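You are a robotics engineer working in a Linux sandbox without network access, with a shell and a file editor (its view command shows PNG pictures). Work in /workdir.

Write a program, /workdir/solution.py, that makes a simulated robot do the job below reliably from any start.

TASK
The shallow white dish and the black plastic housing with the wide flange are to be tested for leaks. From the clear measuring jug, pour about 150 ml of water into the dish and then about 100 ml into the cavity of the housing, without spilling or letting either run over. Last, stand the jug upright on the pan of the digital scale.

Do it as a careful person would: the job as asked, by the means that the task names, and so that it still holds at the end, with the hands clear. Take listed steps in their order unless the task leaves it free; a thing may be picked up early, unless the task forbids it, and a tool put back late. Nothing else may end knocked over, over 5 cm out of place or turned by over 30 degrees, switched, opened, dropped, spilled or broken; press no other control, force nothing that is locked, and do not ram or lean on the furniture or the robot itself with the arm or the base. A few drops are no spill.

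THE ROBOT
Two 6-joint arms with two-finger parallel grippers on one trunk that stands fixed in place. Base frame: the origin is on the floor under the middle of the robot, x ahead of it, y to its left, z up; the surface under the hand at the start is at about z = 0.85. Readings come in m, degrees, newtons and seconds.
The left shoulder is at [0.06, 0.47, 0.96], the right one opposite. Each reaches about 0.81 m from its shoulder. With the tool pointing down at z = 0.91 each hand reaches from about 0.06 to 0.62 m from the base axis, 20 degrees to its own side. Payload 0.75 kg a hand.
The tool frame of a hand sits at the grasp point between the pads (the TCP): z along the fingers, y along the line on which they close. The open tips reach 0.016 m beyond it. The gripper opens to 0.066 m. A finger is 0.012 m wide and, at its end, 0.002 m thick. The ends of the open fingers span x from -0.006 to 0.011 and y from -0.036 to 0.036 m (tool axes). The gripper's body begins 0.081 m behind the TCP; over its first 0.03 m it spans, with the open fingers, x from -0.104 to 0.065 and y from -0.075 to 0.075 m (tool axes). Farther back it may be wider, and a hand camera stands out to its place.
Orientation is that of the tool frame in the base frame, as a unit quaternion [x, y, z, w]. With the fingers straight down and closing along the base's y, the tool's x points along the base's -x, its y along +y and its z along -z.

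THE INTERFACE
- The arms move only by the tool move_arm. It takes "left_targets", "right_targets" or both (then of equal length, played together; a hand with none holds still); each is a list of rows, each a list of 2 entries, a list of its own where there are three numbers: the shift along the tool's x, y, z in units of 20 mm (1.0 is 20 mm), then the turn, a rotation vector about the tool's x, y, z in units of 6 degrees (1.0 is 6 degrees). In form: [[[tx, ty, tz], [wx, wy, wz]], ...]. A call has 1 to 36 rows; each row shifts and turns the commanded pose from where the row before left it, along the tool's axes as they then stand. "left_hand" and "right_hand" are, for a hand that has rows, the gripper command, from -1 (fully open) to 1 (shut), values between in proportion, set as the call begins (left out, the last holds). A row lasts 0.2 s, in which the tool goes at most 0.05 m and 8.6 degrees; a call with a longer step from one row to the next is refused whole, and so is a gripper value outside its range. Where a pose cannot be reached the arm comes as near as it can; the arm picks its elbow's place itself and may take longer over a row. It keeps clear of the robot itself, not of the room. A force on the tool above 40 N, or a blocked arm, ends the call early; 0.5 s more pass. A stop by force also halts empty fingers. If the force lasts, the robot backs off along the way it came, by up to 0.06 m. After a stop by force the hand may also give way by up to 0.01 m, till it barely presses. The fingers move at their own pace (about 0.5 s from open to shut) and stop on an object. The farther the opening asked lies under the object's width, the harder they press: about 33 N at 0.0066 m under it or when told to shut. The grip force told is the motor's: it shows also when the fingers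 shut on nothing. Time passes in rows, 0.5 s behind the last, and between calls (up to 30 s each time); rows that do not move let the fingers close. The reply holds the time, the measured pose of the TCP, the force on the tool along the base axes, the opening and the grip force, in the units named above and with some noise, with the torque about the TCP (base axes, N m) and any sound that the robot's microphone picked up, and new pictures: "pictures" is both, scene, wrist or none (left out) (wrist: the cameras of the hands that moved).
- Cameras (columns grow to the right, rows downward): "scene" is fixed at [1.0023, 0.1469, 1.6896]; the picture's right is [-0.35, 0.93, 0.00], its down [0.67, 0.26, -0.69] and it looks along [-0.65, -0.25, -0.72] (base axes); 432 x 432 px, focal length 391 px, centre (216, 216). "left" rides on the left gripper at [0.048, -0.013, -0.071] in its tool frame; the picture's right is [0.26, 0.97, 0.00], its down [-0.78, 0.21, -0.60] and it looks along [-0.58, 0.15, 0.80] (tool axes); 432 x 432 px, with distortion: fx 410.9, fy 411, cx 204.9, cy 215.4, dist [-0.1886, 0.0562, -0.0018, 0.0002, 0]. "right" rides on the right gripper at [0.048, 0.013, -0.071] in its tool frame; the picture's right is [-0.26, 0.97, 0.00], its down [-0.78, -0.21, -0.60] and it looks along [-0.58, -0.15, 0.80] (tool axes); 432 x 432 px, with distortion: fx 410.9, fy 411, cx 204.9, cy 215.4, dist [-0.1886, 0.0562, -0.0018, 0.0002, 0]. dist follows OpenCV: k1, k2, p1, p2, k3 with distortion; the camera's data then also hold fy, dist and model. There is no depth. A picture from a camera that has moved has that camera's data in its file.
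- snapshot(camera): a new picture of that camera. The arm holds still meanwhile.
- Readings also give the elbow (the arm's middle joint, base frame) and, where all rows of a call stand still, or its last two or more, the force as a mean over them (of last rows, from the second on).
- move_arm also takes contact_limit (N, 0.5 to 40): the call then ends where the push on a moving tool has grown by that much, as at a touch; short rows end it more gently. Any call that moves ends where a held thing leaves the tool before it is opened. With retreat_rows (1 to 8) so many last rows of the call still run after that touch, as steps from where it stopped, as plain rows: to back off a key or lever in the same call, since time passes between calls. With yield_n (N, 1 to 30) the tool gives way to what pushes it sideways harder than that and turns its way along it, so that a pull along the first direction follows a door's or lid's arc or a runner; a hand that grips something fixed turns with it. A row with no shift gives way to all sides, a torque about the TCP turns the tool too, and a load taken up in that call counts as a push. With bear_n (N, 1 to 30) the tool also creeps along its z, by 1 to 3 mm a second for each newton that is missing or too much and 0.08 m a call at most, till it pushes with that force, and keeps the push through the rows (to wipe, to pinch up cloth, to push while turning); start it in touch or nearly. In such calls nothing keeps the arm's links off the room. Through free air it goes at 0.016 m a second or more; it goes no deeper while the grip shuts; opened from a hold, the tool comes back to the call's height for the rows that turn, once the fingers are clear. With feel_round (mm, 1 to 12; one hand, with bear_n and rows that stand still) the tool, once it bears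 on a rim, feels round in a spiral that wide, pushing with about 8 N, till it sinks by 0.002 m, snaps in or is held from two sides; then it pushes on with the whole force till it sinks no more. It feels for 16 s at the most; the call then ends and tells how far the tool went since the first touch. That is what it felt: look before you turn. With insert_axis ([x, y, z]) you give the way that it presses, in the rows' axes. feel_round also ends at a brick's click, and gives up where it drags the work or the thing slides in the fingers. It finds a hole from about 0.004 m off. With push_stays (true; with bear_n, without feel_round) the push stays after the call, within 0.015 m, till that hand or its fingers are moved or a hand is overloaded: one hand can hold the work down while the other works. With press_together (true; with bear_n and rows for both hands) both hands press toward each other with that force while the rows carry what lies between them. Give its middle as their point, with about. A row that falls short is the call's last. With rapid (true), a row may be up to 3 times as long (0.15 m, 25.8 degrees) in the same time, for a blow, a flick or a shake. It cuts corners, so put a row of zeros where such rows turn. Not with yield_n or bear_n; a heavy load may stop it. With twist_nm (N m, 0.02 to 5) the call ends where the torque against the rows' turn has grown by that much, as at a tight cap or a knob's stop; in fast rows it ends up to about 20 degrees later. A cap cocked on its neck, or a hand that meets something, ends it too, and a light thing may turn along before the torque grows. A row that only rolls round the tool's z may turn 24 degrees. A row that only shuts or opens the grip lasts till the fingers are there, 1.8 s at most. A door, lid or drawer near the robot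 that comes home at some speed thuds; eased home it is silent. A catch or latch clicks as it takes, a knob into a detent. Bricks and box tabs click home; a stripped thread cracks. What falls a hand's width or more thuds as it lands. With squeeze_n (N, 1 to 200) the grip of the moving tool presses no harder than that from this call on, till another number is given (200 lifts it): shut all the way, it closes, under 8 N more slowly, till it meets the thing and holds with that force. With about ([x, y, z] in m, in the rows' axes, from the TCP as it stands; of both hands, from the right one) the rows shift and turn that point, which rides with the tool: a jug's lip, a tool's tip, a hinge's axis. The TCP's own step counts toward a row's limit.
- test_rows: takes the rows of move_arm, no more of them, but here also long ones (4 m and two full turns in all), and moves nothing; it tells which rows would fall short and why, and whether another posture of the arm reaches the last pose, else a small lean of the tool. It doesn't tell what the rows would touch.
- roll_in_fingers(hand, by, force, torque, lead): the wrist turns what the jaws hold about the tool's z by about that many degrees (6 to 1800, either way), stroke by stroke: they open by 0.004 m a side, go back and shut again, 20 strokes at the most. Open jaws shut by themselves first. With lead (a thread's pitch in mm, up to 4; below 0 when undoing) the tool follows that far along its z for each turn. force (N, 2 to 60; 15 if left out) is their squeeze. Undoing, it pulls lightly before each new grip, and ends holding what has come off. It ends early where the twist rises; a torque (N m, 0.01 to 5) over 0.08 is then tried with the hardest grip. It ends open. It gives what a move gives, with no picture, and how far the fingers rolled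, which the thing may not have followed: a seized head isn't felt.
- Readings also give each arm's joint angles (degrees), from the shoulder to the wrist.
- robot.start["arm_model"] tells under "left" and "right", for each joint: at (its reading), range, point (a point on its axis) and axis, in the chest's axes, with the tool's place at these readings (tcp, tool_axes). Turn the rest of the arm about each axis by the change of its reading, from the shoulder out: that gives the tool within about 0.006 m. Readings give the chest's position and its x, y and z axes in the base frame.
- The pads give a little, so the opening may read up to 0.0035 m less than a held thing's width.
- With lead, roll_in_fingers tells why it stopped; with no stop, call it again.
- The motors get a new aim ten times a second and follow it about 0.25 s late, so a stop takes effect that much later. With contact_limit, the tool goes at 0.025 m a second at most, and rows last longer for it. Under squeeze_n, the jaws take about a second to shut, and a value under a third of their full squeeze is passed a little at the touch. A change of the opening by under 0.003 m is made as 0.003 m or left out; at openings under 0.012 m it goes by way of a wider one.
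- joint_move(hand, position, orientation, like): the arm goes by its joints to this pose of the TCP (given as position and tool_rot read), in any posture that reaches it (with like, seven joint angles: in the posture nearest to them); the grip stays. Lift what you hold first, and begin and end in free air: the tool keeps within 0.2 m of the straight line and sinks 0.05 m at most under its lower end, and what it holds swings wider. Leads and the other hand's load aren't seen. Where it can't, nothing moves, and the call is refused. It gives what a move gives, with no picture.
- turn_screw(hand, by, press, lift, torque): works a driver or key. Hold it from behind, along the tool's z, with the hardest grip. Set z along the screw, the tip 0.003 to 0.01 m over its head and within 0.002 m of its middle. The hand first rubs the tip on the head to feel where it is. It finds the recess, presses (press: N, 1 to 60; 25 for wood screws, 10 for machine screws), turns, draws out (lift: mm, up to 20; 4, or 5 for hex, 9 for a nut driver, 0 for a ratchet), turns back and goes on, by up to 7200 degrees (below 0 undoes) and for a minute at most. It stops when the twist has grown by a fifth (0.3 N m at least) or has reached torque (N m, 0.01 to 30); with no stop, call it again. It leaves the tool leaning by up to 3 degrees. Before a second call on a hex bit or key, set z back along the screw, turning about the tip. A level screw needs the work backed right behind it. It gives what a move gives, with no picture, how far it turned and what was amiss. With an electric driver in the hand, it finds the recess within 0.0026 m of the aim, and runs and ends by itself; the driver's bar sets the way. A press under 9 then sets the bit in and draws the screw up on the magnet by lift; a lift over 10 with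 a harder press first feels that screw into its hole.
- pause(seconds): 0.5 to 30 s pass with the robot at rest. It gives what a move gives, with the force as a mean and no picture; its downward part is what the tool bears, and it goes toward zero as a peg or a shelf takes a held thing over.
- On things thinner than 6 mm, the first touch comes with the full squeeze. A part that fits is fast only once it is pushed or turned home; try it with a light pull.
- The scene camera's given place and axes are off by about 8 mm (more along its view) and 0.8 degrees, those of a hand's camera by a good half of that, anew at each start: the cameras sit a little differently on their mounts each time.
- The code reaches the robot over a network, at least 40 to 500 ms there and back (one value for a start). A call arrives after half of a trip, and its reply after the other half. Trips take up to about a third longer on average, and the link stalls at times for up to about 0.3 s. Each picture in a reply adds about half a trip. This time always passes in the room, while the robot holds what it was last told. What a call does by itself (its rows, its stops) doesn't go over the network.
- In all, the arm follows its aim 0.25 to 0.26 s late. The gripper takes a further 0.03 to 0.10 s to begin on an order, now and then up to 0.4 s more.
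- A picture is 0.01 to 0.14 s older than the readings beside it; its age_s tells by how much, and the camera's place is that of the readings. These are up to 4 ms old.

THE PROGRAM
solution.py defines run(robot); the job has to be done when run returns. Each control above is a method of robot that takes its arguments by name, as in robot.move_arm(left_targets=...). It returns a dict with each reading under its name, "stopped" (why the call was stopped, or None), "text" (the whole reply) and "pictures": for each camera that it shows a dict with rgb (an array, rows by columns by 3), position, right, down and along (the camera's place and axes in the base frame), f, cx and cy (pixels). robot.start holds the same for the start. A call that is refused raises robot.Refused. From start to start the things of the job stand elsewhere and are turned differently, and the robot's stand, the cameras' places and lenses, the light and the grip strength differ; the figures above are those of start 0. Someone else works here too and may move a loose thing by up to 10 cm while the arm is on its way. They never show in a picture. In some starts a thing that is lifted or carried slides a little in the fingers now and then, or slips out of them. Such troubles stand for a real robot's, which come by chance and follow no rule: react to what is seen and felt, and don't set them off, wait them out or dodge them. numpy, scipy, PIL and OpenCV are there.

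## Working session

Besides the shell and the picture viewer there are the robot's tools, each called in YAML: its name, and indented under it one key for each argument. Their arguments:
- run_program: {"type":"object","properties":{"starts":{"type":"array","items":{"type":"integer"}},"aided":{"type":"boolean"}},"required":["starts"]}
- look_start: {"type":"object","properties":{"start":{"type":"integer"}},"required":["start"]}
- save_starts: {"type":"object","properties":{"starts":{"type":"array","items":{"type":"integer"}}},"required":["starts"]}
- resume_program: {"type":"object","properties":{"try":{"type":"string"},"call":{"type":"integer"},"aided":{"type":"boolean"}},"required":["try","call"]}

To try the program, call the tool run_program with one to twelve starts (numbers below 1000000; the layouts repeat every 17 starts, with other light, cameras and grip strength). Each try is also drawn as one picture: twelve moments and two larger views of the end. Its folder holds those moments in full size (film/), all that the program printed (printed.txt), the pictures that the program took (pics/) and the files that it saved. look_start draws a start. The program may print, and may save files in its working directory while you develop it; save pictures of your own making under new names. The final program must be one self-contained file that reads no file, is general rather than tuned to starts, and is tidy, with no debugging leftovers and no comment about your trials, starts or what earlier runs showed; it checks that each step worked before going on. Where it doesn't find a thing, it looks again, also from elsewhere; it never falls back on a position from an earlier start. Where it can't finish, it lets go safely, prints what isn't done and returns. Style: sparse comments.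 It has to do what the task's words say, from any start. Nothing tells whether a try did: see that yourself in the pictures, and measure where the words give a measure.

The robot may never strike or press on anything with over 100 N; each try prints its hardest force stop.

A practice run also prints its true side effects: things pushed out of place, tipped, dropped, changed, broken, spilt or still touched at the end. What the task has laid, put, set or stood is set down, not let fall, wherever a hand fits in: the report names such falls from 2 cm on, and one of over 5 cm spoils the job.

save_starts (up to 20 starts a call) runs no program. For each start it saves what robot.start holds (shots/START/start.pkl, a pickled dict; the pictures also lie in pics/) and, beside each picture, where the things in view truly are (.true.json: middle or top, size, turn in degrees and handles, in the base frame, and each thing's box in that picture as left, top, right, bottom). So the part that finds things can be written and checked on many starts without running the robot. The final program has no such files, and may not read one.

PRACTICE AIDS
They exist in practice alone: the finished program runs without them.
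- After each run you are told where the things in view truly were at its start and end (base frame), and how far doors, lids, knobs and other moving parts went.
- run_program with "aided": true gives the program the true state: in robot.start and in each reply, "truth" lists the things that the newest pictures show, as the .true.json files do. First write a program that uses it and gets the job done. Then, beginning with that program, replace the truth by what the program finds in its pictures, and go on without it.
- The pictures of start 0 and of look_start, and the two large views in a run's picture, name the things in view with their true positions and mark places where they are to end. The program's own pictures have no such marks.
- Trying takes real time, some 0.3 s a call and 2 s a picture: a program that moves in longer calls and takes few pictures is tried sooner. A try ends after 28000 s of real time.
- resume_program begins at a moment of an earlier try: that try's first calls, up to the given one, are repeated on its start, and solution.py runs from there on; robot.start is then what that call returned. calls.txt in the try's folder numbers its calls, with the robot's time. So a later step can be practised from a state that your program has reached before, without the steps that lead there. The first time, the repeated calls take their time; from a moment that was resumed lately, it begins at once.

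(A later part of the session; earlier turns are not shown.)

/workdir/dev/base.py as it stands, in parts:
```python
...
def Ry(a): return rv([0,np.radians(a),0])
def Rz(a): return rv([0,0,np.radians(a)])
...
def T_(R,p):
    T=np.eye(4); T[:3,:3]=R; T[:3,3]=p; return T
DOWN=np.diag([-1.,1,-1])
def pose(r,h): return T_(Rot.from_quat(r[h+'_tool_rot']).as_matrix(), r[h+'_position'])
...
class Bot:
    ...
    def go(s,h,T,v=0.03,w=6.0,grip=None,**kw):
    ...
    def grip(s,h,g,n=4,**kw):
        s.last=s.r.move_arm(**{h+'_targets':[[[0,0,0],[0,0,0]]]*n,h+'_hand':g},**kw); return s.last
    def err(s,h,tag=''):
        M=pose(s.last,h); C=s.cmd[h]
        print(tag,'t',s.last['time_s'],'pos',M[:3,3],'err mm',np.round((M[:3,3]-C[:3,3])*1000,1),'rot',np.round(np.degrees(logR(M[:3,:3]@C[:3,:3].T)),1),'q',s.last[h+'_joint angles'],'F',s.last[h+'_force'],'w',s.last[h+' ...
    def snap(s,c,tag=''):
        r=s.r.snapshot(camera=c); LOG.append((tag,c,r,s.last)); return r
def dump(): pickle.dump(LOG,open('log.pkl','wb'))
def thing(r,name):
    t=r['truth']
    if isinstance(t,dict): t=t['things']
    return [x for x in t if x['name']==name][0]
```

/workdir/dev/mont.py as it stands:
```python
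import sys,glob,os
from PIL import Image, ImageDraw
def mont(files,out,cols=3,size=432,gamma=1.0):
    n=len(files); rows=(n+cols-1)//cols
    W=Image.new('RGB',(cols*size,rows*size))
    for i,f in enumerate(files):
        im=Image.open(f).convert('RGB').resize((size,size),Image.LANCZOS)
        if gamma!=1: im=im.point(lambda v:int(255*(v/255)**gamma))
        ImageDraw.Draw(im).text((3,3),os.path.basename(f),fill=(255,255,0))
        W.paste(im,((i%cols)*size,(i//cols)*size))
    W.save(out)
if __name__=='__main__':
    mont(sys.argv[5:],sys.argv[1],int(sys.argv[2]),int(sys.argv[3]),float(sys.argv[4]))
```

View /tmp/a.png

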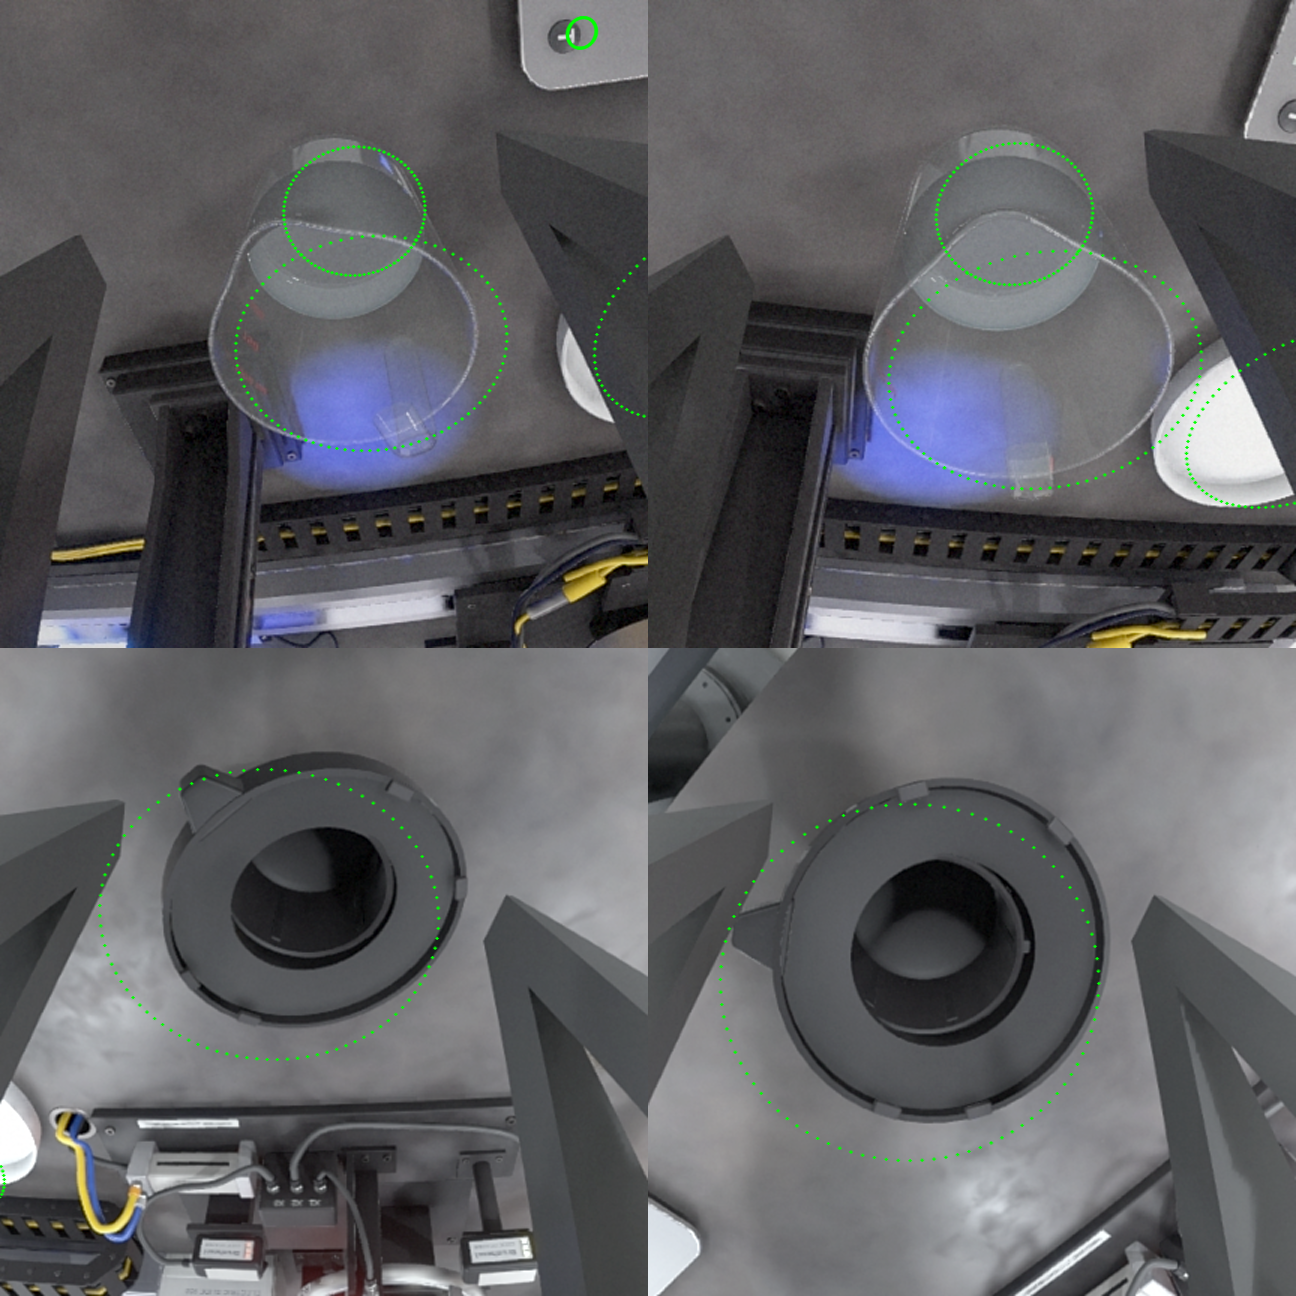

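```bash
cd /workdir/dev; cat >> base.py <<'EOF'
def orth(M):
    u,_,vt=np.linalg.svd(M); return u@vt
TC={'right':T_(orth(np.array([[-0.2557,0.9668,0],[-0.7763,-0.2056,-0.596],[-0.576,-0.1525,0.803]]).T),[0.048,0.013,-0.071]),
    'left':T_(orth(np.array([[0.2557,0.9668,0],[-0.7763,0.2056,-0.596],[-0.576,0.1525,0.803]]).T),[0.048,-0.013,-0.071])}
SH={'right':np.array([0.06,-0.47,0.96]),'left':np.array([0.06,0.47,0.96])}
LIM=np.array([[-175,175],[-104,70],[2,178],[-175,175],[-105,126],[-175,175.]])
L1=np.hypot(.06,.3); A1=np.degrees(np.arctan2(.06,.3)); L2=0.3; L3=0.2
def ik(h,T,flip=False):
    w=T[:3,3]-L3*T[:3,2]-SH[h]; hd=np.degrees(np.arctan2(w[1],w[0])); r=np.hypot(w[0],w[1]); d=np.hypot(r,w[2])
    if d>L1+L2 or d<0.05: return None
    a=np.degrees(np.arccos((L1**2+d*d-L2**2)/(2*L1*d))); e=180-np.degrees(np.arccos((L1**2+L2**2-d*d)/(2*L1*L2)))
    up=np.degrees(np.arctan2(r,w[2]))-a; q2=up-A1; q3=e+A1
    M=(Rz(hd)@Ry(q2+q3)).T@T[:3,:3]
    q5=np.degrees(np.arccos(np.clip(M[2,2],-1,1))); q4=np.degrees(np.arctan2(M[1,2],M[0,2])); q6=np.degrees(np.arctan2(M[2,1],-M[2,0]))
    if flip: q4,q5,q6=(q4+360)%360-180,-q5,(q6+360)%360-180
    s=1 if h=='right' else -1
    return np.array([s*hd,q2,q3,s*q4,q5,s*q6])
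def look(h,cam,at,down=None):
    cam=np.array(cam,float); z=np.array(at,float)-cam; z/=np.linalg.norm(z)
    if down is None: down=[0,0,1]
    y=np.array(down,float); y-=z*(y@z); y/=np.linalg.norm(y)
    R=np.array([np.cross(y,z),y,z]).T
    return T_(R,cam)@np.linalg.inv(TC[h])
EOF
python3 - <<'EOF'
from base import *
L=pickle.load(open('/workdir/runs/002_start0/log.pkl','rb'))
for tag,c,r,last in L[:-1]:
    print(ik(c,pose(last,c)),last[c+'_joint angles'])
J=np.array([0.371,-0.294,0])
for h,T in [('right',look('right',J+[0,0,1.2],J+[0,0,0.9],[1,0.3,0])),
 ('right',look('right',J+[-0.1,-0.05,1.18],J+[0,0,0.93])),
 ('right',look('right',J+[-0.12,-0.15,1.08],J+[0.02,0,0.92])),
 ('right',look('right',J+[0.02,-0.2,1.1],J+[0.02,0,0.92])),
 ('left',look('left',J+[0.02,0.27,0.97],J+[0.02,0,0.925])),
 ('left',look('left',J+[-0.06,0.25,1.02],J+[0.02,0,0.925])),
 ('left',look('left',J+[0.02,0.25,1.10],J+[0.02,0,0.925])),
 ('right',look('right',[0.52,-0.12,1.15],[0.596,-0.081,0.86])),
 ('right',look('right',[0.325,-0.09,1.18],[0.325,-0.066,0.86],[1,1,0])),
 ('left',look('left',[0.346,0.32,1.15],[0.346,0.32,0.86],[1,-0.5,0])),
 ('left',look('left',[0.346,0.10,0.98],[0.346,0.32,0.90])),
 ('left',look('left',[0.25,0.5,0.98],[0.346,0.32,0.90])),
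 ]:
    print(h,T[:3,3],T[:3,2],ik(h,T))
EOF
```

```text
[ 19.8946  -8.9413  85.2757   0.069  104.8601  19.9116] [19.8, -8.8, 0.0, 85.2, 0.2, 104.9, 19.8]
[  9.536   -9.5277  93.0984   0.342   97.0046 -10.347 ] [9.5, -9.4, 0.0, 93.0, 0.3, 97.0, -10.3]
[ 27.506  -36.0554 101.4305 -14.8561  83.4894  25.3049] [27.6, -35.9, 0.0, 101.3, -14.9, 83.6, 25.3]
[ 34.8448 -30.6567  98.076    0.1876  77.5962   0.1972] [34.9, -30.6, 0.0, 98.0, 0.1, 77.6, 0.3]
[45.9835 -9.2446 93.1125  0.1514 96.7302 25.8518] [45.9, -9.2, 0.0, 93.1, 0.2, 96.7, 25.8]
[ 40.0948   6.7441  79.149   -6.2974 111.9501 -21.3378] [40.1, 6.9, 0.0, 79.0, -6.4, 112.0, -21.4]
right [ 0.3688 -0.295   1.1133] [-0.5708 -0.1713 -0.803 ] [ 26.3273  24.5617  52.7207   8.6636 138.5824  -0.5473]
right [ 0.3008 -0.3294  1.0999] [-0.1933 -0.0967 -0.9764] [ 29.7786  -6.8974  91.1264   0.7298 108.2346 -11.4573]
right [ 0.2968 -0.3953  1.0248] [ 0.1821  0.195  -0.9637] [ 10.0944 -29.3142 125.7004   9.7269  71.3794 -53.8265]
right [ 0.3913 -0.4312  1.0403] [ 0.      0.1982 -0.9802] [  -0.1438   -5.1957  100.5325   11.4819   84.7968 -106.0251]
left [ 0.3913 -0.1091  0.9534] [ 0.     -0.6941 -0.7198] [ 53.039   44.4717  52.1642  32.6669  50.6444 -65.3922]
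left [ 0.3359 -0.1207  0.9883] [ 0.1683 -0.526  -0.8336] [ 63.4896  41.1901  47.1367   5.6588  58.5821 -25.1051]
left [ 0.3913 -0.1136  1.0484] [ 0.     -0.3161 -0.9487] None
right [ 0.5399 -0.1101  1.0662] [-0.3067 -0.1574 -0.9387] None
right [ 0.3235 -0.0854  1.0935] [-0.422  -0.3596 -0.8323] None
left [0.344  0.3213 1.0633] [-0.533   0.2665 -0.803 ] [ 27.3438  15.8907  75.6661   0.5653 125.0182 -13.8736]
left [0.3457 0.1806 0.9482] [-0.      0.551  -0.8345] [ 54.4342  29.7419  74.8668 -19.1953 102.9023 129.9082]
left [0.2878 0.4297 0.9462] [ 0.2494 -0.4677 -0.848 ] [ -16.6645  -26.4341  144.1654   36.5146   60.8303 -111.2795]
```

```bash
cd /workdir/dev; cat > e2.py <<'EOF'
def run(robot):
    b=Bot(robot)
    J=np.array([0.371,-0.294,0])
    def v(h,T,tag):
        b.go(h,T); b.err(h,tag); b.snap(h,tag)
    v('right',look('right',J+[-0.1,-0.05,1.18],J+[0,0,0.93]),'r1')
    v('right',look('right',J+[-0.05,-0.03,1.19],J+[0.01,0,0.93],[1,0.3,0]),'r2')
    v('right',look('right',J+[-0.12,-0.15,1.10],J+[0.02,0,0.92]),'r3')
    v('right',look('right',J+[0.02,-0.2,1.1],J+[0.02,0,0.92]),'r4')
    v('right',look('right',J+[0.02,-0.22,0.98],J+[0.02,0,0.92]),'r5')
    b.go('right',T_(DOWN,[0.3,-0.5,1.15]))
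    v('right',look('right',[0.43,-0.2,1.17],[0.596,-0.081,0.86]),'dish')
    v('right',look('right',[0.24,-0.17,1.18],[0.325,-0.066,0.86]),'scale')
    b.go('right',T_(DOWN,[0.25,-0.5,1.15]))
    v('left',look('left',[0.32,0.33,1.15],[0.346,0.32,0.86],[1,-0.5,0]),'h1')
    b.go('left',T_(DOWN,[0.3,0.47,1.1]))
    v('left',look('left',[0.2,0.5,0.99],[0.346,0.32,0.90]),'h2')
    b.go('left',T_(DOWN,[0.26,0.45,1.1]))
    b.go('left',T_(Rz(-60)@DOWN,[0.3,0.1,1.1]))
    v('left',look('left',J+[-0.06,0.25,1.02],J+[0.02,0,0.925]),'l1')
    v('left',look('left',J+[0.02,0.27,0.97],J+[0.02,0,0.925]),'l2')
    v('left',look('left',J+[0.0,0.2,0.95],J+[0.0,0,0.915]),'l3')
    b.snap('scene','s')
    dump()
EOF
cat base.py e2.py > ../solution.py
```

```text
(no output)
```

run_program:
  starts: [9]
  aided: true

```text
start 9: the program ran to its end; ended at 43 s after 30 calls; force stops 0; side effects: none; picture: runs/003_start9/film.png
truly, at the start (base frame, m): measuring jug middle [0.387, -0.292, 0.922], turned 6.0 degrees; weighing dish middle [0.596, -0.081, 0.861], turned -100.0 degrees; plastic housing middle [0.346, 0.32, 0.9], turned -118.0 degrees; digital scale pan top [0.325, -0.048, 0.868], turned 0.0 degrees; digital scale middle [0.325, -0.066, 0.859], turned 0.0 degrees; digital scale tare button middle [0.38, -0.152, 0.869], slid to -0.0 (shut 0.0, open 0.002)
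truly, at the end (base frame, m): measuring jug middle [0.387, -0.292, 0.922], turned 6.0 degrees; weighing dish middle [0.596, -0.081, 0.861], turned -100.0 degrees; plastic housing middle [0.346, 0.32, 0.9], turned -118.0 degrees; digital scale pan top [0.325, -0.048, 0.868], turned 0.0 degrees; digital scale tare button middle [0.38, -0.152, 0.869], slid to -0.0 (shut 0.0, open 0.002); digital scale middle [0.325, -0.066, 0.859], turned 0.0 degrees; twelfth chain link middle [0.774, -0.165, 0.861], turned to -0.0 degrees (shut -4.0, open 46.0); last chain link middle [0.774, -0.195, 0.861], turned to -0.0 degrees (shut -4.0, open 46.0); tenth chain link middle [0.774, -0.105, 0.861], turned to 0.0 degrees (shut -4.0, open 46.0); ninth chain link middle [0.774, -0.075, 0.861], turned to 0.0 degrees (shut -4.0, open 46.0); eighth chain link middle [0.774, -0.045, 0.861], turned to 0.0 degrees (shut -4.0, open 46.0); first chain link middle [0.774, -0.015, 0.933], turned to 1.5 degrees (shut -4.0, open 46.0); gauge button middle [0.54, -0.705, 0.915], slid to -0.0 (shut 0.0, open 0.004); seventh chain link middle [0.774, -0.015, 0.861], turned to -0.0 degrees (shut -4.0, open 46.0); second chain link middle [0.774, 0.015, 0.933], turned to -1.7 degrees (shut -4.0, open 46.0); sixth chain link middle [0.774, 0.015, 0.861], turned to 44.5 degrees (shut -4.0, open 46.0)
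truly, parts that move: digital scale tare button slides from 0 (shut) to 2 (open) mm: -0 at the start, -0 to -0 on the way, -0 at the end; last chain link turns from -4 (shut) to 46 (open) degrees: -0 at the start, -0 to -0 on the way, -0 at the end; twelfth chain link turns from -4 (shut) to 46 (open) degrees: -0 at the start, -0 to -0 on the way, -0 at the end; first chain link turns from -4 (shut) to 46 (open) degrees: 1.5 at the start, 1.5 to 1.5 on the way, 1.5 at the end; tenth chain link turns from -4 (shut) to 46 (open) degrees: 0 at the start, 0 to 0 on the way, 0 at the end; ninth chain link turns from -4 (shut) to 46 (open) degrees: 0 at the start, 0 to 0 on the way, 0 at the end; second chain link turns from -4 (shut) to 46 (open) degrees: -1.7 at the start, -1.7 to -1.7 on the way, -1.7 at the end; eighth chain link turns from -4 (shut) to 46 (open) degrees: 0 at the start, 0 to 0 on the way, 0 at the end
r1 t 2.2 pos [ 0.3045 -0.3256  1.0963] err mm [ 3.7  3.8 -3.6] rot [ 0.3  0.5 -0.1] q [29.7, -5.8, 0.0, 90.7, 1.3, 107.8, -11.5] F [12.8, 8.2, 6.2] w 0.0659 0.1
r2 t 3.5 pos [ 0.3368 -0.316   1.1073] err mm [-1.4 -0.8  1.8] rot [ 0.8 -0.3  0.2] q [25.3, 6.1, 0.0, 76.2, 6.8, 118.9, -4.9] F [-15.1, -6.4, -9.0] w 0.0659 0.1
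r3 t 6.0 pos [ 0.2956 -0.3972  1.0396] err mm [ 1.   0.5 -1.5] rot [ 0.3  1.  -0. ] q [11.2, -27.5, 0.0, 121.0, 7.6, 77.5, -51.6] F [12.3, 4.0, 7.0] w 0.0659 0.0
r4 t 8.3 pos [ 0.3888 -0.4316  1.0397] err mm [-2.5 -0.4 -0.6] rot [ 0.9 -0.1 -0.2] q [-0.8, -5.7, 0.0, 101.3, 12.4, 84.5, -106.7] F [-12.2, 1.2, -6.6] w 0.0659 0.1
r5 t 10.0 pos [ 0.3922 -0.4295  0.9597] err mm [0.9 1.5 4.8] rot [ 0.2 -0.6  0.3] q [-14.2, 3.2, 0.0, 114.6, 38.4, 76.4, -133.7] F [1.6, 0.0, 6.5] w 0.0659 0.1
dish t 17.7 pos [ 0.4667 -0.1827  1.1023] err mm [-0.6 -9.1  6. ] rot [ 2.  -2.  -2.1] q [35.0, 41.7, 0.0, 16.6, 0.6, 122.1, -13.1] F [-15.3, -10.7, -17.3] w 0.0659 0.0
scale t 19.8 pos [ 0.2595 -0.1487  1.0921] err mm [-0.6 -2.8 -7.1] rot [-0.6  0.2 -1.9] q [57.2, 14.3, 0.0, 66.3, 2.0, 113.8, -5.9] F [12.4, 18.2, 7.3] w 0.0659 0.0
h1 t 25.4 pos [0.3258 0.3262 1.0682] err mm [ 0.1 -2.1  4.7] rot [-1.2 -1.2 -0. ] q [27.9, 8.0, 0.0, 83.3, 0.8, 118.2, -13.3] F [2.0, -1.9, 4.5] w 0.0659 0.0
h2 t 31.2 pos [0.2514 0.4368 0.9583] err mm [ 0.8 -1.3  1.9] rot [-0.8 -0.4 -0.1] q [-22.8, -40.3, 0.0, 150.1, 35.4, 64.8, -102.5] F [7.6, 0.8, 5.4] w 0.0659 0.1
l1 t 39.9 pos [ 0.3357 -0.1166  0.989 ] err mm [-0.2  4.1  0.7] rot [0.8 0.1 0.2] q [63.4, 40.9, 0.0, 47.5, 5.2, 59.3, -24.8] F [-12.2, 27.0, -5.6] w 0.0659 0.1
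l2 t 41.4 pos [ 0.3906 -0.1079  0.9572] err mm [-0.7  1.2  3.8] rot [ 0.2 -0.3  0.1] q [53.2, 44.0, 0.0, 52.3, 32.0, 50.7, -64.9] F [-13.8, 16.8, -1.1] w 0.0659 0.0
l3 t 42.9 pos [ 0.3735 -0.1703  0.936 ] err mm [2.2 8.6 3.3] rot [ 0.1 -0.2 -0. ] q [58.1, 63.8, 0.0, 18.1, 24.1, 61.5, -51.3] F [-12.0, 19.3, -1.9] w 0.0659 0.1
```

```bash
cd /workdir/dev; P=../runs/003_start9/pics; ls $P/*.png; python3 mont.py /tmp/a.png 4 432 0.7 $(ls $P/*.png | tail -n +4 | head -12)
```

```text
../runs/003_start9/pics/000_left.png
../runs/003_start9/pics/000_right.png
../runs/003_start9/pics/000_scene.png
../runs/003_start9/pics/002_right.png
../runs/003_start9/pics/004_right.png
../runs/003_start9/pics/007_right.png
../runs/003_start9/pics/009_right.png
../runs/003_start9/pics/011_right.png
../runs/003_start9/pics/015_right.png
../runs/003_start9/pics/018_right.png
../runs/003_start9/pics/022_left.png
../runs/003_start9/pics/026_left.png
../runs/003_start9/pics/031_left.png
../runs/003_start9/pics/033_left.png
../runs/003_start9/pics/036_left.png
../runs/003_start9/pics/037_scene.png
```

View /tmp/a.png

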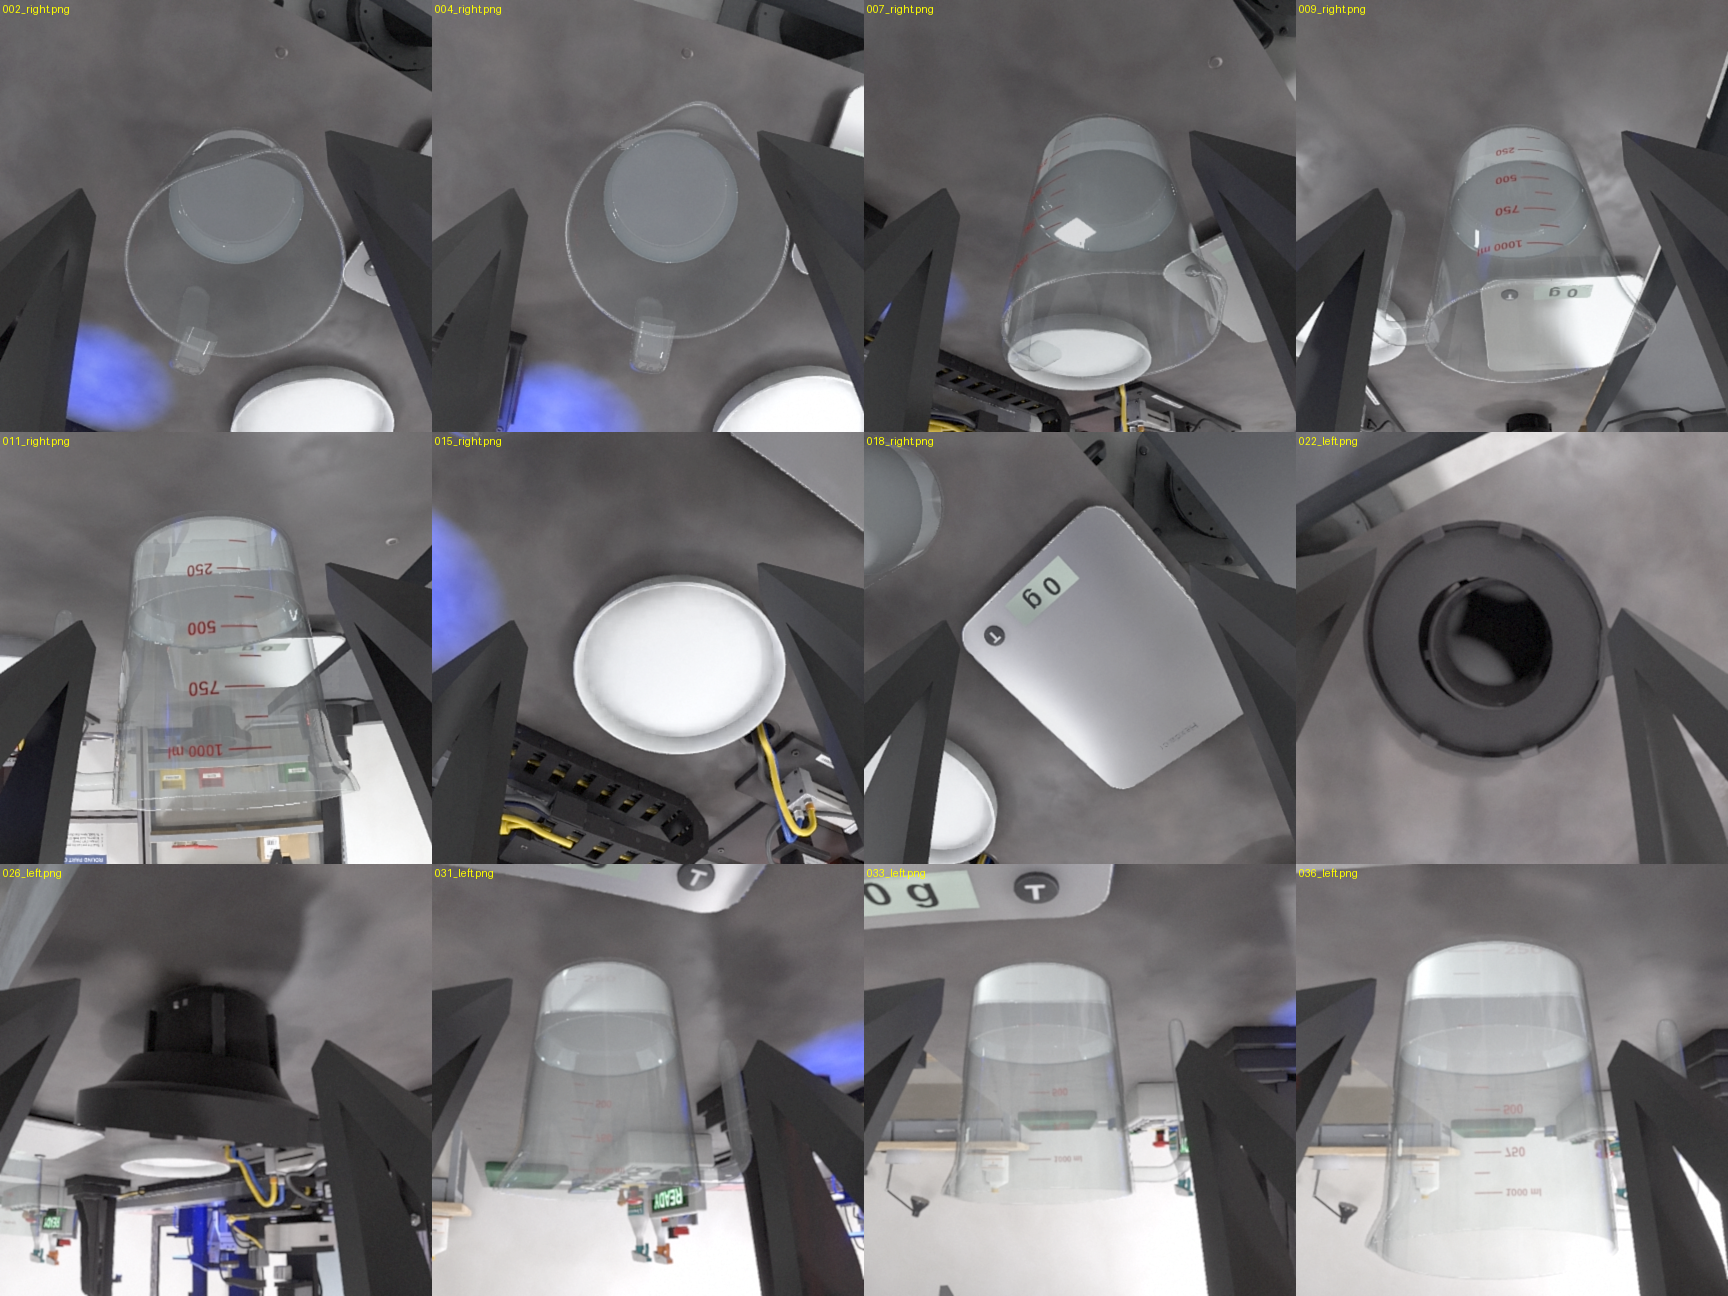

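```bash
cd /workdir/dev; P=../runs/003_start9/pics; python3 mont.py /tmp/a.png 2 864 0.8 $P/009_right.png $P/011_right.png
```

```text
(no output)
```

View /tmp/a.png

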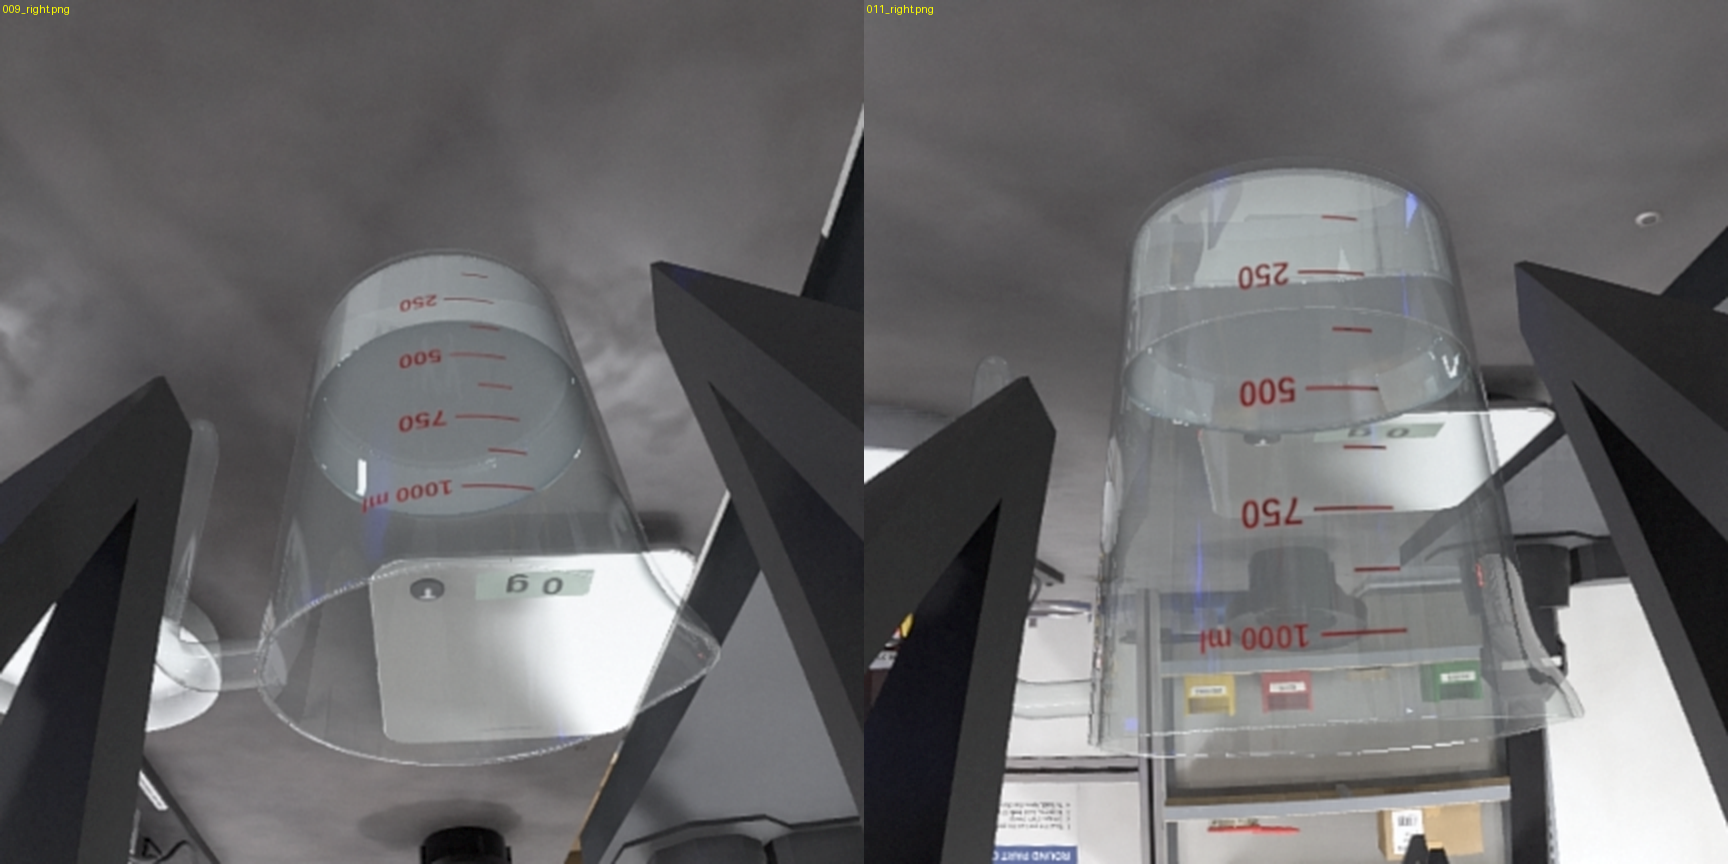

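```bash
cd /workdir/dev; cat > e3.py <<'EOF'
def jug_pose(r):
    t=thing(r,'measuring jug'); R=Rz(t['yaw']); c=np.array(t['centre']); c[2]=0.85
    return T_(R,c+R@[-0.0165,0,0])
def rim_grasp(phi,depth,sgn=1,lean=0):
    r=0.059-depth*0.075
    R=Rz(phi)@Ry(4.3)@Rz(90*sgn)@Ry(lean)@DOWN
    return T_(R,Rz(phi)@[r,0,0.145-depth])
def handle_grasp(x,z,pitch,flip=False):
    R=Ry(pitch)@(Rz(180) if flip else np.eye(3))@DOWN
    return T_(R,[x,0,z])
def tr(x,y,z): return T_(np.eye(3),[x,y,z])
def about(R,p): return T_(R,np.array(p)-R@np.array(p))
def run(robot):
    b=Bot(robot); h='right'
    def rep(tag,cams=('scene',)):
        b.err(h,tag)
        for c in cams: r=b.snap(c,tag)
        t=thing(r,'measuring jug'); print('    ',{k:t[k] for k in t if k not in('name','size')})
    J=jug_pose(robot.start)
    for name,G in [('side',rim_grasp(-90,0.035,1)),('back',rim_grasp(-35,0.035,1)),('htop',handle_grasp(0.094,0.095,0,True))]:
        T=J@G
        print(name,ik(h,T))
        b.go(h,tr(0,0,0.10)@T,grip=-0.5); b.go(h,T,v=0.015); rep(name+' at',('right','scene'))
        b.grip(h,1,6); rep(name+' shut',('right','scene'))
        Jl=tr(0,0,0.06)@J
        b.go(h,Jl@G,v=0.006); rep(name+' lifted',('right','scene'))
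        for a in (30,55):
            Jt=Jl@about(Ry(-a),[-0.02,0,0.07]); b.go(h,Jt@G,v=0.008,w=3); rep(name+' tilt%d'%a,('right','scene'))
        robot.pause(seconds=5); rep(name+' wait')
        b.go(h,Jl@G,v=0.008,w=3); rep(name+' back')
        b.go(h,J@G,v=0.005); rep(name+' down')
        b.grip(h,-0.5,4); b.go(h,tr(0,0,0.10)@T,v=0.015); r=b.snap('scene'); J=jug_pose(r)
    dump()
EOF
cat base.py e3.py > ../solution.py; cat > /tmp/t.py <<'EOF'
exec(open('/workdir/solution.py').read())
J=T_(Rz(-81),[0.3614,-0.3017,0.85])
for name,G in [('side',rim_grasp(-90,0.035,1)),('back',rim_grasp(-35,0.035,1)),('htop',handle_grasp(0.094,0.095,0,True))]:
    for a in (0,30,55):
        T=tr(0,0,0.06)@J@about(Ry(-a),[-0.02,0,0.07])@G
        print(name,a,T[:3,3],T[:3,0],ik('right',T))
EOF
python3 /tmp/t.py
```

```text
side 0 [ 0.3057 -0.3105  1.02  ] [-0.1564  0.9877  0.    ] [ 34.2357 -14.5227 113.3473  -1.8779  77.291  115.5867]
side 30 [ 0.3022 -0.2881  1.0246] [-0.1355  0.8554 -0.5   ] [ 52.705   -0.7143 102.9082 -24.48    95.8164 133.9523]
side 55 [ 0.2993 -0.2697  1.0193] [-0.0897  0.5665 -0.8192] [ 61.0318  13.6551  96.5547 -37.0764 111.3115 139.3974]
back 0 [ 0.3367 -0.3524  1.02  ] [-0.8988  0.4384  0.    ] [ 21.086  -12.6001 111.5027   2.9923  77.9614  46.5419]
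back 30 [ 0.3322 -0.3239  1.0477] [-0.8868  0.3625 -0.2868] [ 42.9868  -3.1168 100.0529 -23.2964  95.956   68.5344]
back 55 [ 0.3271 -0.2921  1.0572] [-0.8605  0.1968 -0.4698] [ 54.7124  10.1863  91.9461 -38.7002 112.7603  75.5431]
htop 0 [ 0.3761 -0.3945  1.005 ] [ 0.1564 -0.9877  0.    ] [ 13.4258  -5.5093 106.9244   0.      78.5849 -85.5742]
htop 30 [ 0.3718 -0.3671  1.0587] [ 0.1355 -0.8554  0.5   ] [ 34.2551  -0.078   95.4767 -27.1379  97.5215 -65.2605]
htop 55 [ 0.3653 -0.3263  1.0877] [ 0.0897 -0.5665  0.8192] [ 47.5287  11.1548  86.5627 -45.1756 115.3793 -59.0947]
```

run_program:
  starts: [5]
  aided: true

```text
start 5: the program ran to its end; ended at 114 s after 75 calls; force stops 0; side effects: spilled 326 ml or g; something was spilt; picture: runs/004_start5/film.png
truly, at the start (base frame, m): measuring jug middle [0.364, -0.318, 0.922], turned -81.0 degrees; weighing dish middle [0.57, -0.125, 0.861], turned -17.0 degrees; plastic housing middle [0.37, 0.298, 0.9], turned -46.0 degrees; digital scale pan top [0.325, -0.029, 0.868], turned 0.0 degrees; digital scale tare button middle [0.38, -0.133, 0.869], slid to -0.0 (shut 0.0, open 0.002); digital scale middle [0.325, -0.047, 0.859], turned 0.0 degrees
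truly, at the end (base frame, m): measuring jug middle [0.364, -0.301, 0.922], turned -62.0 degrees; weighing dish middle [0.57, -0.125, 0.861], turned -18.0 degrees; plastic housing middle [0.37, 0.298, 0.9], turned -46.0 degrees; digital scale pan top [0.325, -0.029, 0.868], turned 0.0 degrees; digital scale tare button middle [0.38, -0.133, 0.869], slid to -0.0 (shut 0.0, open 0.002); digital scale middle [0.325, -0.047, 0.859], turned 0.0 degrees; last chain link middle [0.774, -0.245, 0.861], turned to -0.0 degrees (shut -4.0, open 46.0); twelfth chain link middle [0.774, -0.215, 0.861], turned to -0.0 degrees (shut -4.0, open 46.0)
truly, parts that move: digital scale tare button slides from 0 (shut) to 2 (open) mm: -0 at the start, -0 to -0 on the way, -0 at the end; last chain link turns from -4 (shut) to 46 (open) degrees: -0 at the start, -0 to -0 on the way, -0 at the end; gauge button slides from 0 (shut) to 4 (open) mm: -0 at the start, -0 to -0 on the way, -0 at the end; twelfth chain link turns from -4 (shut) to 46 (open) degrees: -0 at the start, -0 to -0 on the way, -0 at the end; eleventh chain link turns from -4 (shut) to 46 (open) degrees: -0 at the start, -0 to -0 on the way, -0 at the end
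398, -0.373, 0.929]]}
htop [ 16.5016   2.486  109.459    0.      68.055  -98.4984]
htop at t 82.0 pos [ 0.3986 -0.369   0.9496] err mm [1.8 1.2 4.6] rot [ 0.5 -0.5 -0.4] q [16.4, 2.4, 0.0, 108.7, 0.4, 68.4, -98.4] F [4.1, 0.2, 6.7] w 0.0496 0.1
     {'centre': [0.364, -0.3, 0.922], 'yaw': -65.0, 'tilt': 0, 'foot_top_z': [0.85, 0.995], 'handles': [[0.398, -0.372, 0.93]]}
htop shut t 84.7 pos [ 0.3994 -0.3693  0.948 ] err mm [2.6 0.9 3. ] rot [ 0.5 -0.6  0.3] q [16.4, 2.4, 0.0, 109.0, 0.3, 67.9, -99.1] F [8.8, 1.6, 10.6] w 0.0218 24.8
     {'centre': [0.364, -0.3, 0.923], 'yaw': -63.0, 'tilt': 1, 'foot_top_z': [0.849, 0.997], 'handles': [[0.401, -0.371, 0.929]]}
htop lifted t 88.0 pos [ 0.3956 -0.3698  0.9907] err mm [ -1.2   0.4 -14.3] rot [-0.1  2.1  0.2] q [16.3, 1.2, 0.0, 102.0, 0.5, 78.9, -98.9] F [-0.9, 0.3, -13.1] w 0.0218 25.3
     {'centre': [0.363, -0.309, 0.939], 'yaw': -62.0, 'tilt': 19, 'foot_top_z': [0.842, 1.036], 'handles': [[0.398, -0.374, 0.972]]}
htop tilt30 t 91.3 pos [ 0.3839 -0.3449  1.0517] err mm [-1.1  0.2 -7. ] rot [ 0.7  1.  -0.3] q [36.9, -0.3, 0.0, 96.8, -28.2, 90.6, -76.6] F [-8.5, -7.8, -13.0] w 0.0216 24.6
     {'centre': [0.374, -0.332, 0.964], 'yaw': -59.0, 'tilt': 63, 'foot_top_z': [0.852, 1.075], 'handles': [[0.39, -0.358, 1.039]]}
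htop tilt55 t 94.4 pos [ 0.3661 -0.3084  1.0852] err mm [-1.5 -0.8 -2.5] rot [ 0.6  0.6 -0.3] q [52.3, 6.7, 0.0, 92.6, -48.4, 106.1, -65.8] F [-9.1, -13.2, -8.1] w 0.0216 25.4
     {'centre': [0.371, -0.332, 0.997], 'yaw': -8.0, 'tilt': 88, 'foot_top_z': [0.905, 1.09], 'handles': [[0.373, -0.326, 1.078]]}
htop wait t 94.4 pos [ 0.3661 -0.3084  1.0852] err mm [-1.5 -0.8 -2.5] rot [ 0.6  0.6 -0.3] q [52.3, 6.7, 0.0, 92.6, -48.4, 106.1, -65.8] F [-9.1, -13.2, -8.1] w 0.0216 25.4
     {'centre': [0.372, -0.331, 0.998], 'yaw': -10.0, 'tilt': 88, 'foot_top_z': [0.906, 1.09], 'handles': [[0.374, -0.325, 1.079]]}
htop back t 105.5 pos [ 0.3984 -0.3682  1.0115] err mm [1.6 2.  6.5] rot [ 0.2 -1.1  0.1] q [16.8, -1.2, 0.0, 100.7, -0.1, 79.3, -98.3] F [2.2, 1.4, 11.0] w 0.0216 24.9
     {'centre': [0.373, -0.318, 0.945], 'yaw': -62.0, 'tilt': 32, 'foot_top_z': [0.835, 1.054], 'handles': [[0.403, -0.374, 0.994]]}
htop down t 109.0 pos [ 0.3979 -0.3687  0.9507] err mm [1.1 1.5 5.7] rot [ 0.3 -0.4  0. ] q [16.6, 2.2, 0.0, 108.8, 0.2, 68.6, -98.5] F [3.4, -0.1, 8.7] w 0.0214 25.4
     {'centre': [0.363, -0.301, 0.924], 'yaw': -62.0, 'tilt': 2, 'foot_top_z': [0.849, 0.999], 'handles': [[0.401, -0.372, 0.932]]}
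```

```bash
cd /workdir/dev; sed -e "s/'foot_top_z.*//" -e 's/q \[[^]]*\]//' ../runs/004_start5/printed.txt | head -36 | paste - - | cut -c1-260; P=../runs/004_start5/pics;  python3 mont.py /tmp/a.png 5 340 0.7 $(ls $P/*right.png | tail -n +2 | head -15)
```

```text
side [ 34.233  -11.5239 122.3178  -2.0158  65.3286 116.0124]	side at t 5.5 pos [ 0.3065 -0.3096  0.9678] err mm [0.8 0.9 7.8] rot [ 0.7 -0.5 -0. ]  F [1.7, 0.2, 7.1] w 0.05 0.0
     {'centre': [0.364, -0.318, 0.922], 'yaw': -81.0, 'tilt': 0, 	side shut t 8.4 pos [ 0.3063 -0.3097  0.9664] err mm [0.6 0.8 6.4] rot [ 0.7 -0.4  0.1]  F [0.3, -0.9, 6.0] w 0.0027 25.3
     {'centre': [0.365, -0.304, 0.924], 'yaw': -67.0, 'tilt': 2, 	side lifted t 11.9 pos [ 0.3029 -0.3122  1.0081] err mm [ -2.8  -1.7 -11.9] rot [-1.   1.9 -0. ]  F [0.9, 0.7, -14.7] w 0.0027 24.7
     {'centre': [0.36, -0.308, 0.963], 'yaw': -67.0, 'tilt': 1, 	side tilt30 t 15.3 pos [ 0.2981 -0.2892  1.0214] err mm [-4.1 -1.1 -3.2] rot [0.6 1.  0.3]  F [-8.5, -12.7, -11.6] w 0.0027 25.2
     {'centre': [0.358, -0.304, 0.983], 'yaw': -63.0, 'tilt': 29, 	side tilt55 t 18.4 pos [ 0.2965 -0.2715  1.0163] err mm [-2.8 -1.8 -3. ] rot [0.7 1.4 0.3]  F [-7.4, -16.0, -8.2] w 0.0027 24.7
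     {'centre': [0.358, -0.3, 0.989], 'yaw': -54.0, 'tilt': 54, 	side wait t 18.4 pos [ 0.2965 -0.2715  1.0163] err mm [-2.8 -1.8 -3. ] rot [0.7 1.4 0.3]  F [-7.4, -16.0, -8.2] w 0.0027 24.7
     {'centre': [0.358, -0.299, 0.99], 'yaw': -54.0, 'tilt': 54, 	side back t 29.5 pos [ 0.3063 -0.3089  1.014 ] err mm [ 0.6  1.6 -6. ] rot [-0.6  1.2 -0. ]  F [12.1, 9.6, 1.5] w 0.0027 24.7
     {'centre': [0.364, -0.304, 0.969], 'yaw': -67.0, 'tilt': 0, 	side down t 33.2 pos [ 0.3063 -0.3096  0.9667] err mm [0.6 0.9 6.7] rot [ 0.7 -0.5  0.1]  F [4.9, 3.6, 18.3] w 0.0027 24.9
     {'centre': [0.365, -0.305, 0.924], 'yaw': -68.0, 'tilt': 2, 	back [ 21.3649  -6.6448 117.2322   3.8981  67.0923  31.9198]
back at t 42.8 pos [ 0.3494 -0.3444  0.9657] err mm [ 1.6 -0.4  5.7] rot [ 0.6 -0.5 -0.3]  F [2.3, 1.2, 7.0] w 0.0493 0.1	     {'centre': [0.366, -0.304, 0.922], 'yaw': -67.0, 'tilt': 0, 
back shut t 45.6 pos [ 0.3491 -0.3443  0.9639] err mm [ 1.3 -0.3  3.9] rot [ 0.7 -0.4 -0.2]  F [0.9, -0.5, 7.3] w 0.0027 24.4	     {'centre': [0.365, -0.299, 0.924], 'yaw': -65.0, 'tilt': 2, 
back lifted t 49.1 pos [ 0.3479 -0.3456  1.0063] err mm [  0.1  -1.6 -13.7] rot [-0.4  2.   0. ]  F [-0.3, 0.4, -14.9] w 0.0027 25.0	     {'centre': [0.362, -0.301, 0.965], 'yaw': -65.0, 'tilt': 2, 
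back tilt30 t 52.4 pos [ 0.3339 -0.3179  1.0437] err mm [-2.7 -0.5 -4. ] rot [ 0.7  0.6 -0.1]  F [-9.3, -11.9, -12.1] w 0.0027 24.4	     {'centre': [0.356, -0.296, 0.989], 'yaw': -63.0, 'tilt': 28, 
back tilt55 t 55.5 pos [ 0.3211 -0.2894  1.0533] err mm [-2.9 -1.6 -3.9] rot [0.5 1.  0.3]  F [-7.7, -14.7, -10.2] w 0.0027 24.9	     {'centre': [0.351, -0.29, 0.997], 'yaw': -60.0, 'tilt': 52, 
back wait t 55.5 pos [ 0.3211 -0.2894  1.0533] err mm [-2.9 -1.6 -3.9] rot [0.5 1.  0.3]  F [-7.7, -14.7, -10.2] w 0.0027 24.9	     {'centre': [0.351, -0.289, 0.998], 'yaw': -60.0, 'tilt': 52, 
back back t 66.7 pos [ 0.349  -0.3433  1.0136] err mm [ 1.2  0.7 -6.4] rot [-0.7  1.2 -0. ]  F [13.4, 5.6, 1.4] w 0.0027 25.1	     {'centre': [0.363, -0.299, 0.972], 'yaw': -65.0, 'tilt': 1, 
back down t 70.3 pos [ 0.3485 -0.3444  0.9644] err mm [ 0.7 -0.4  4.4] rot [ 0.2 -0.  -0.2]  F [4.3, -0.3, 12.3] w 0.0027 25.0	     {'centre': [0.364, -0.3, 0.923], 'yaw': -65.0, 'tilt': 1, 
htop [ 16.5016   2.486  109.459    0.      68.055  -98.4984]	htop at t 82.0 pos [ 0.3986 -0.369   0.9496] err mm [1.8 1.2 4.6] rot [ 0.5 -0.5 -0.4]  F [4.1, 0.2, 6.7] w 0.0496 0.1
```

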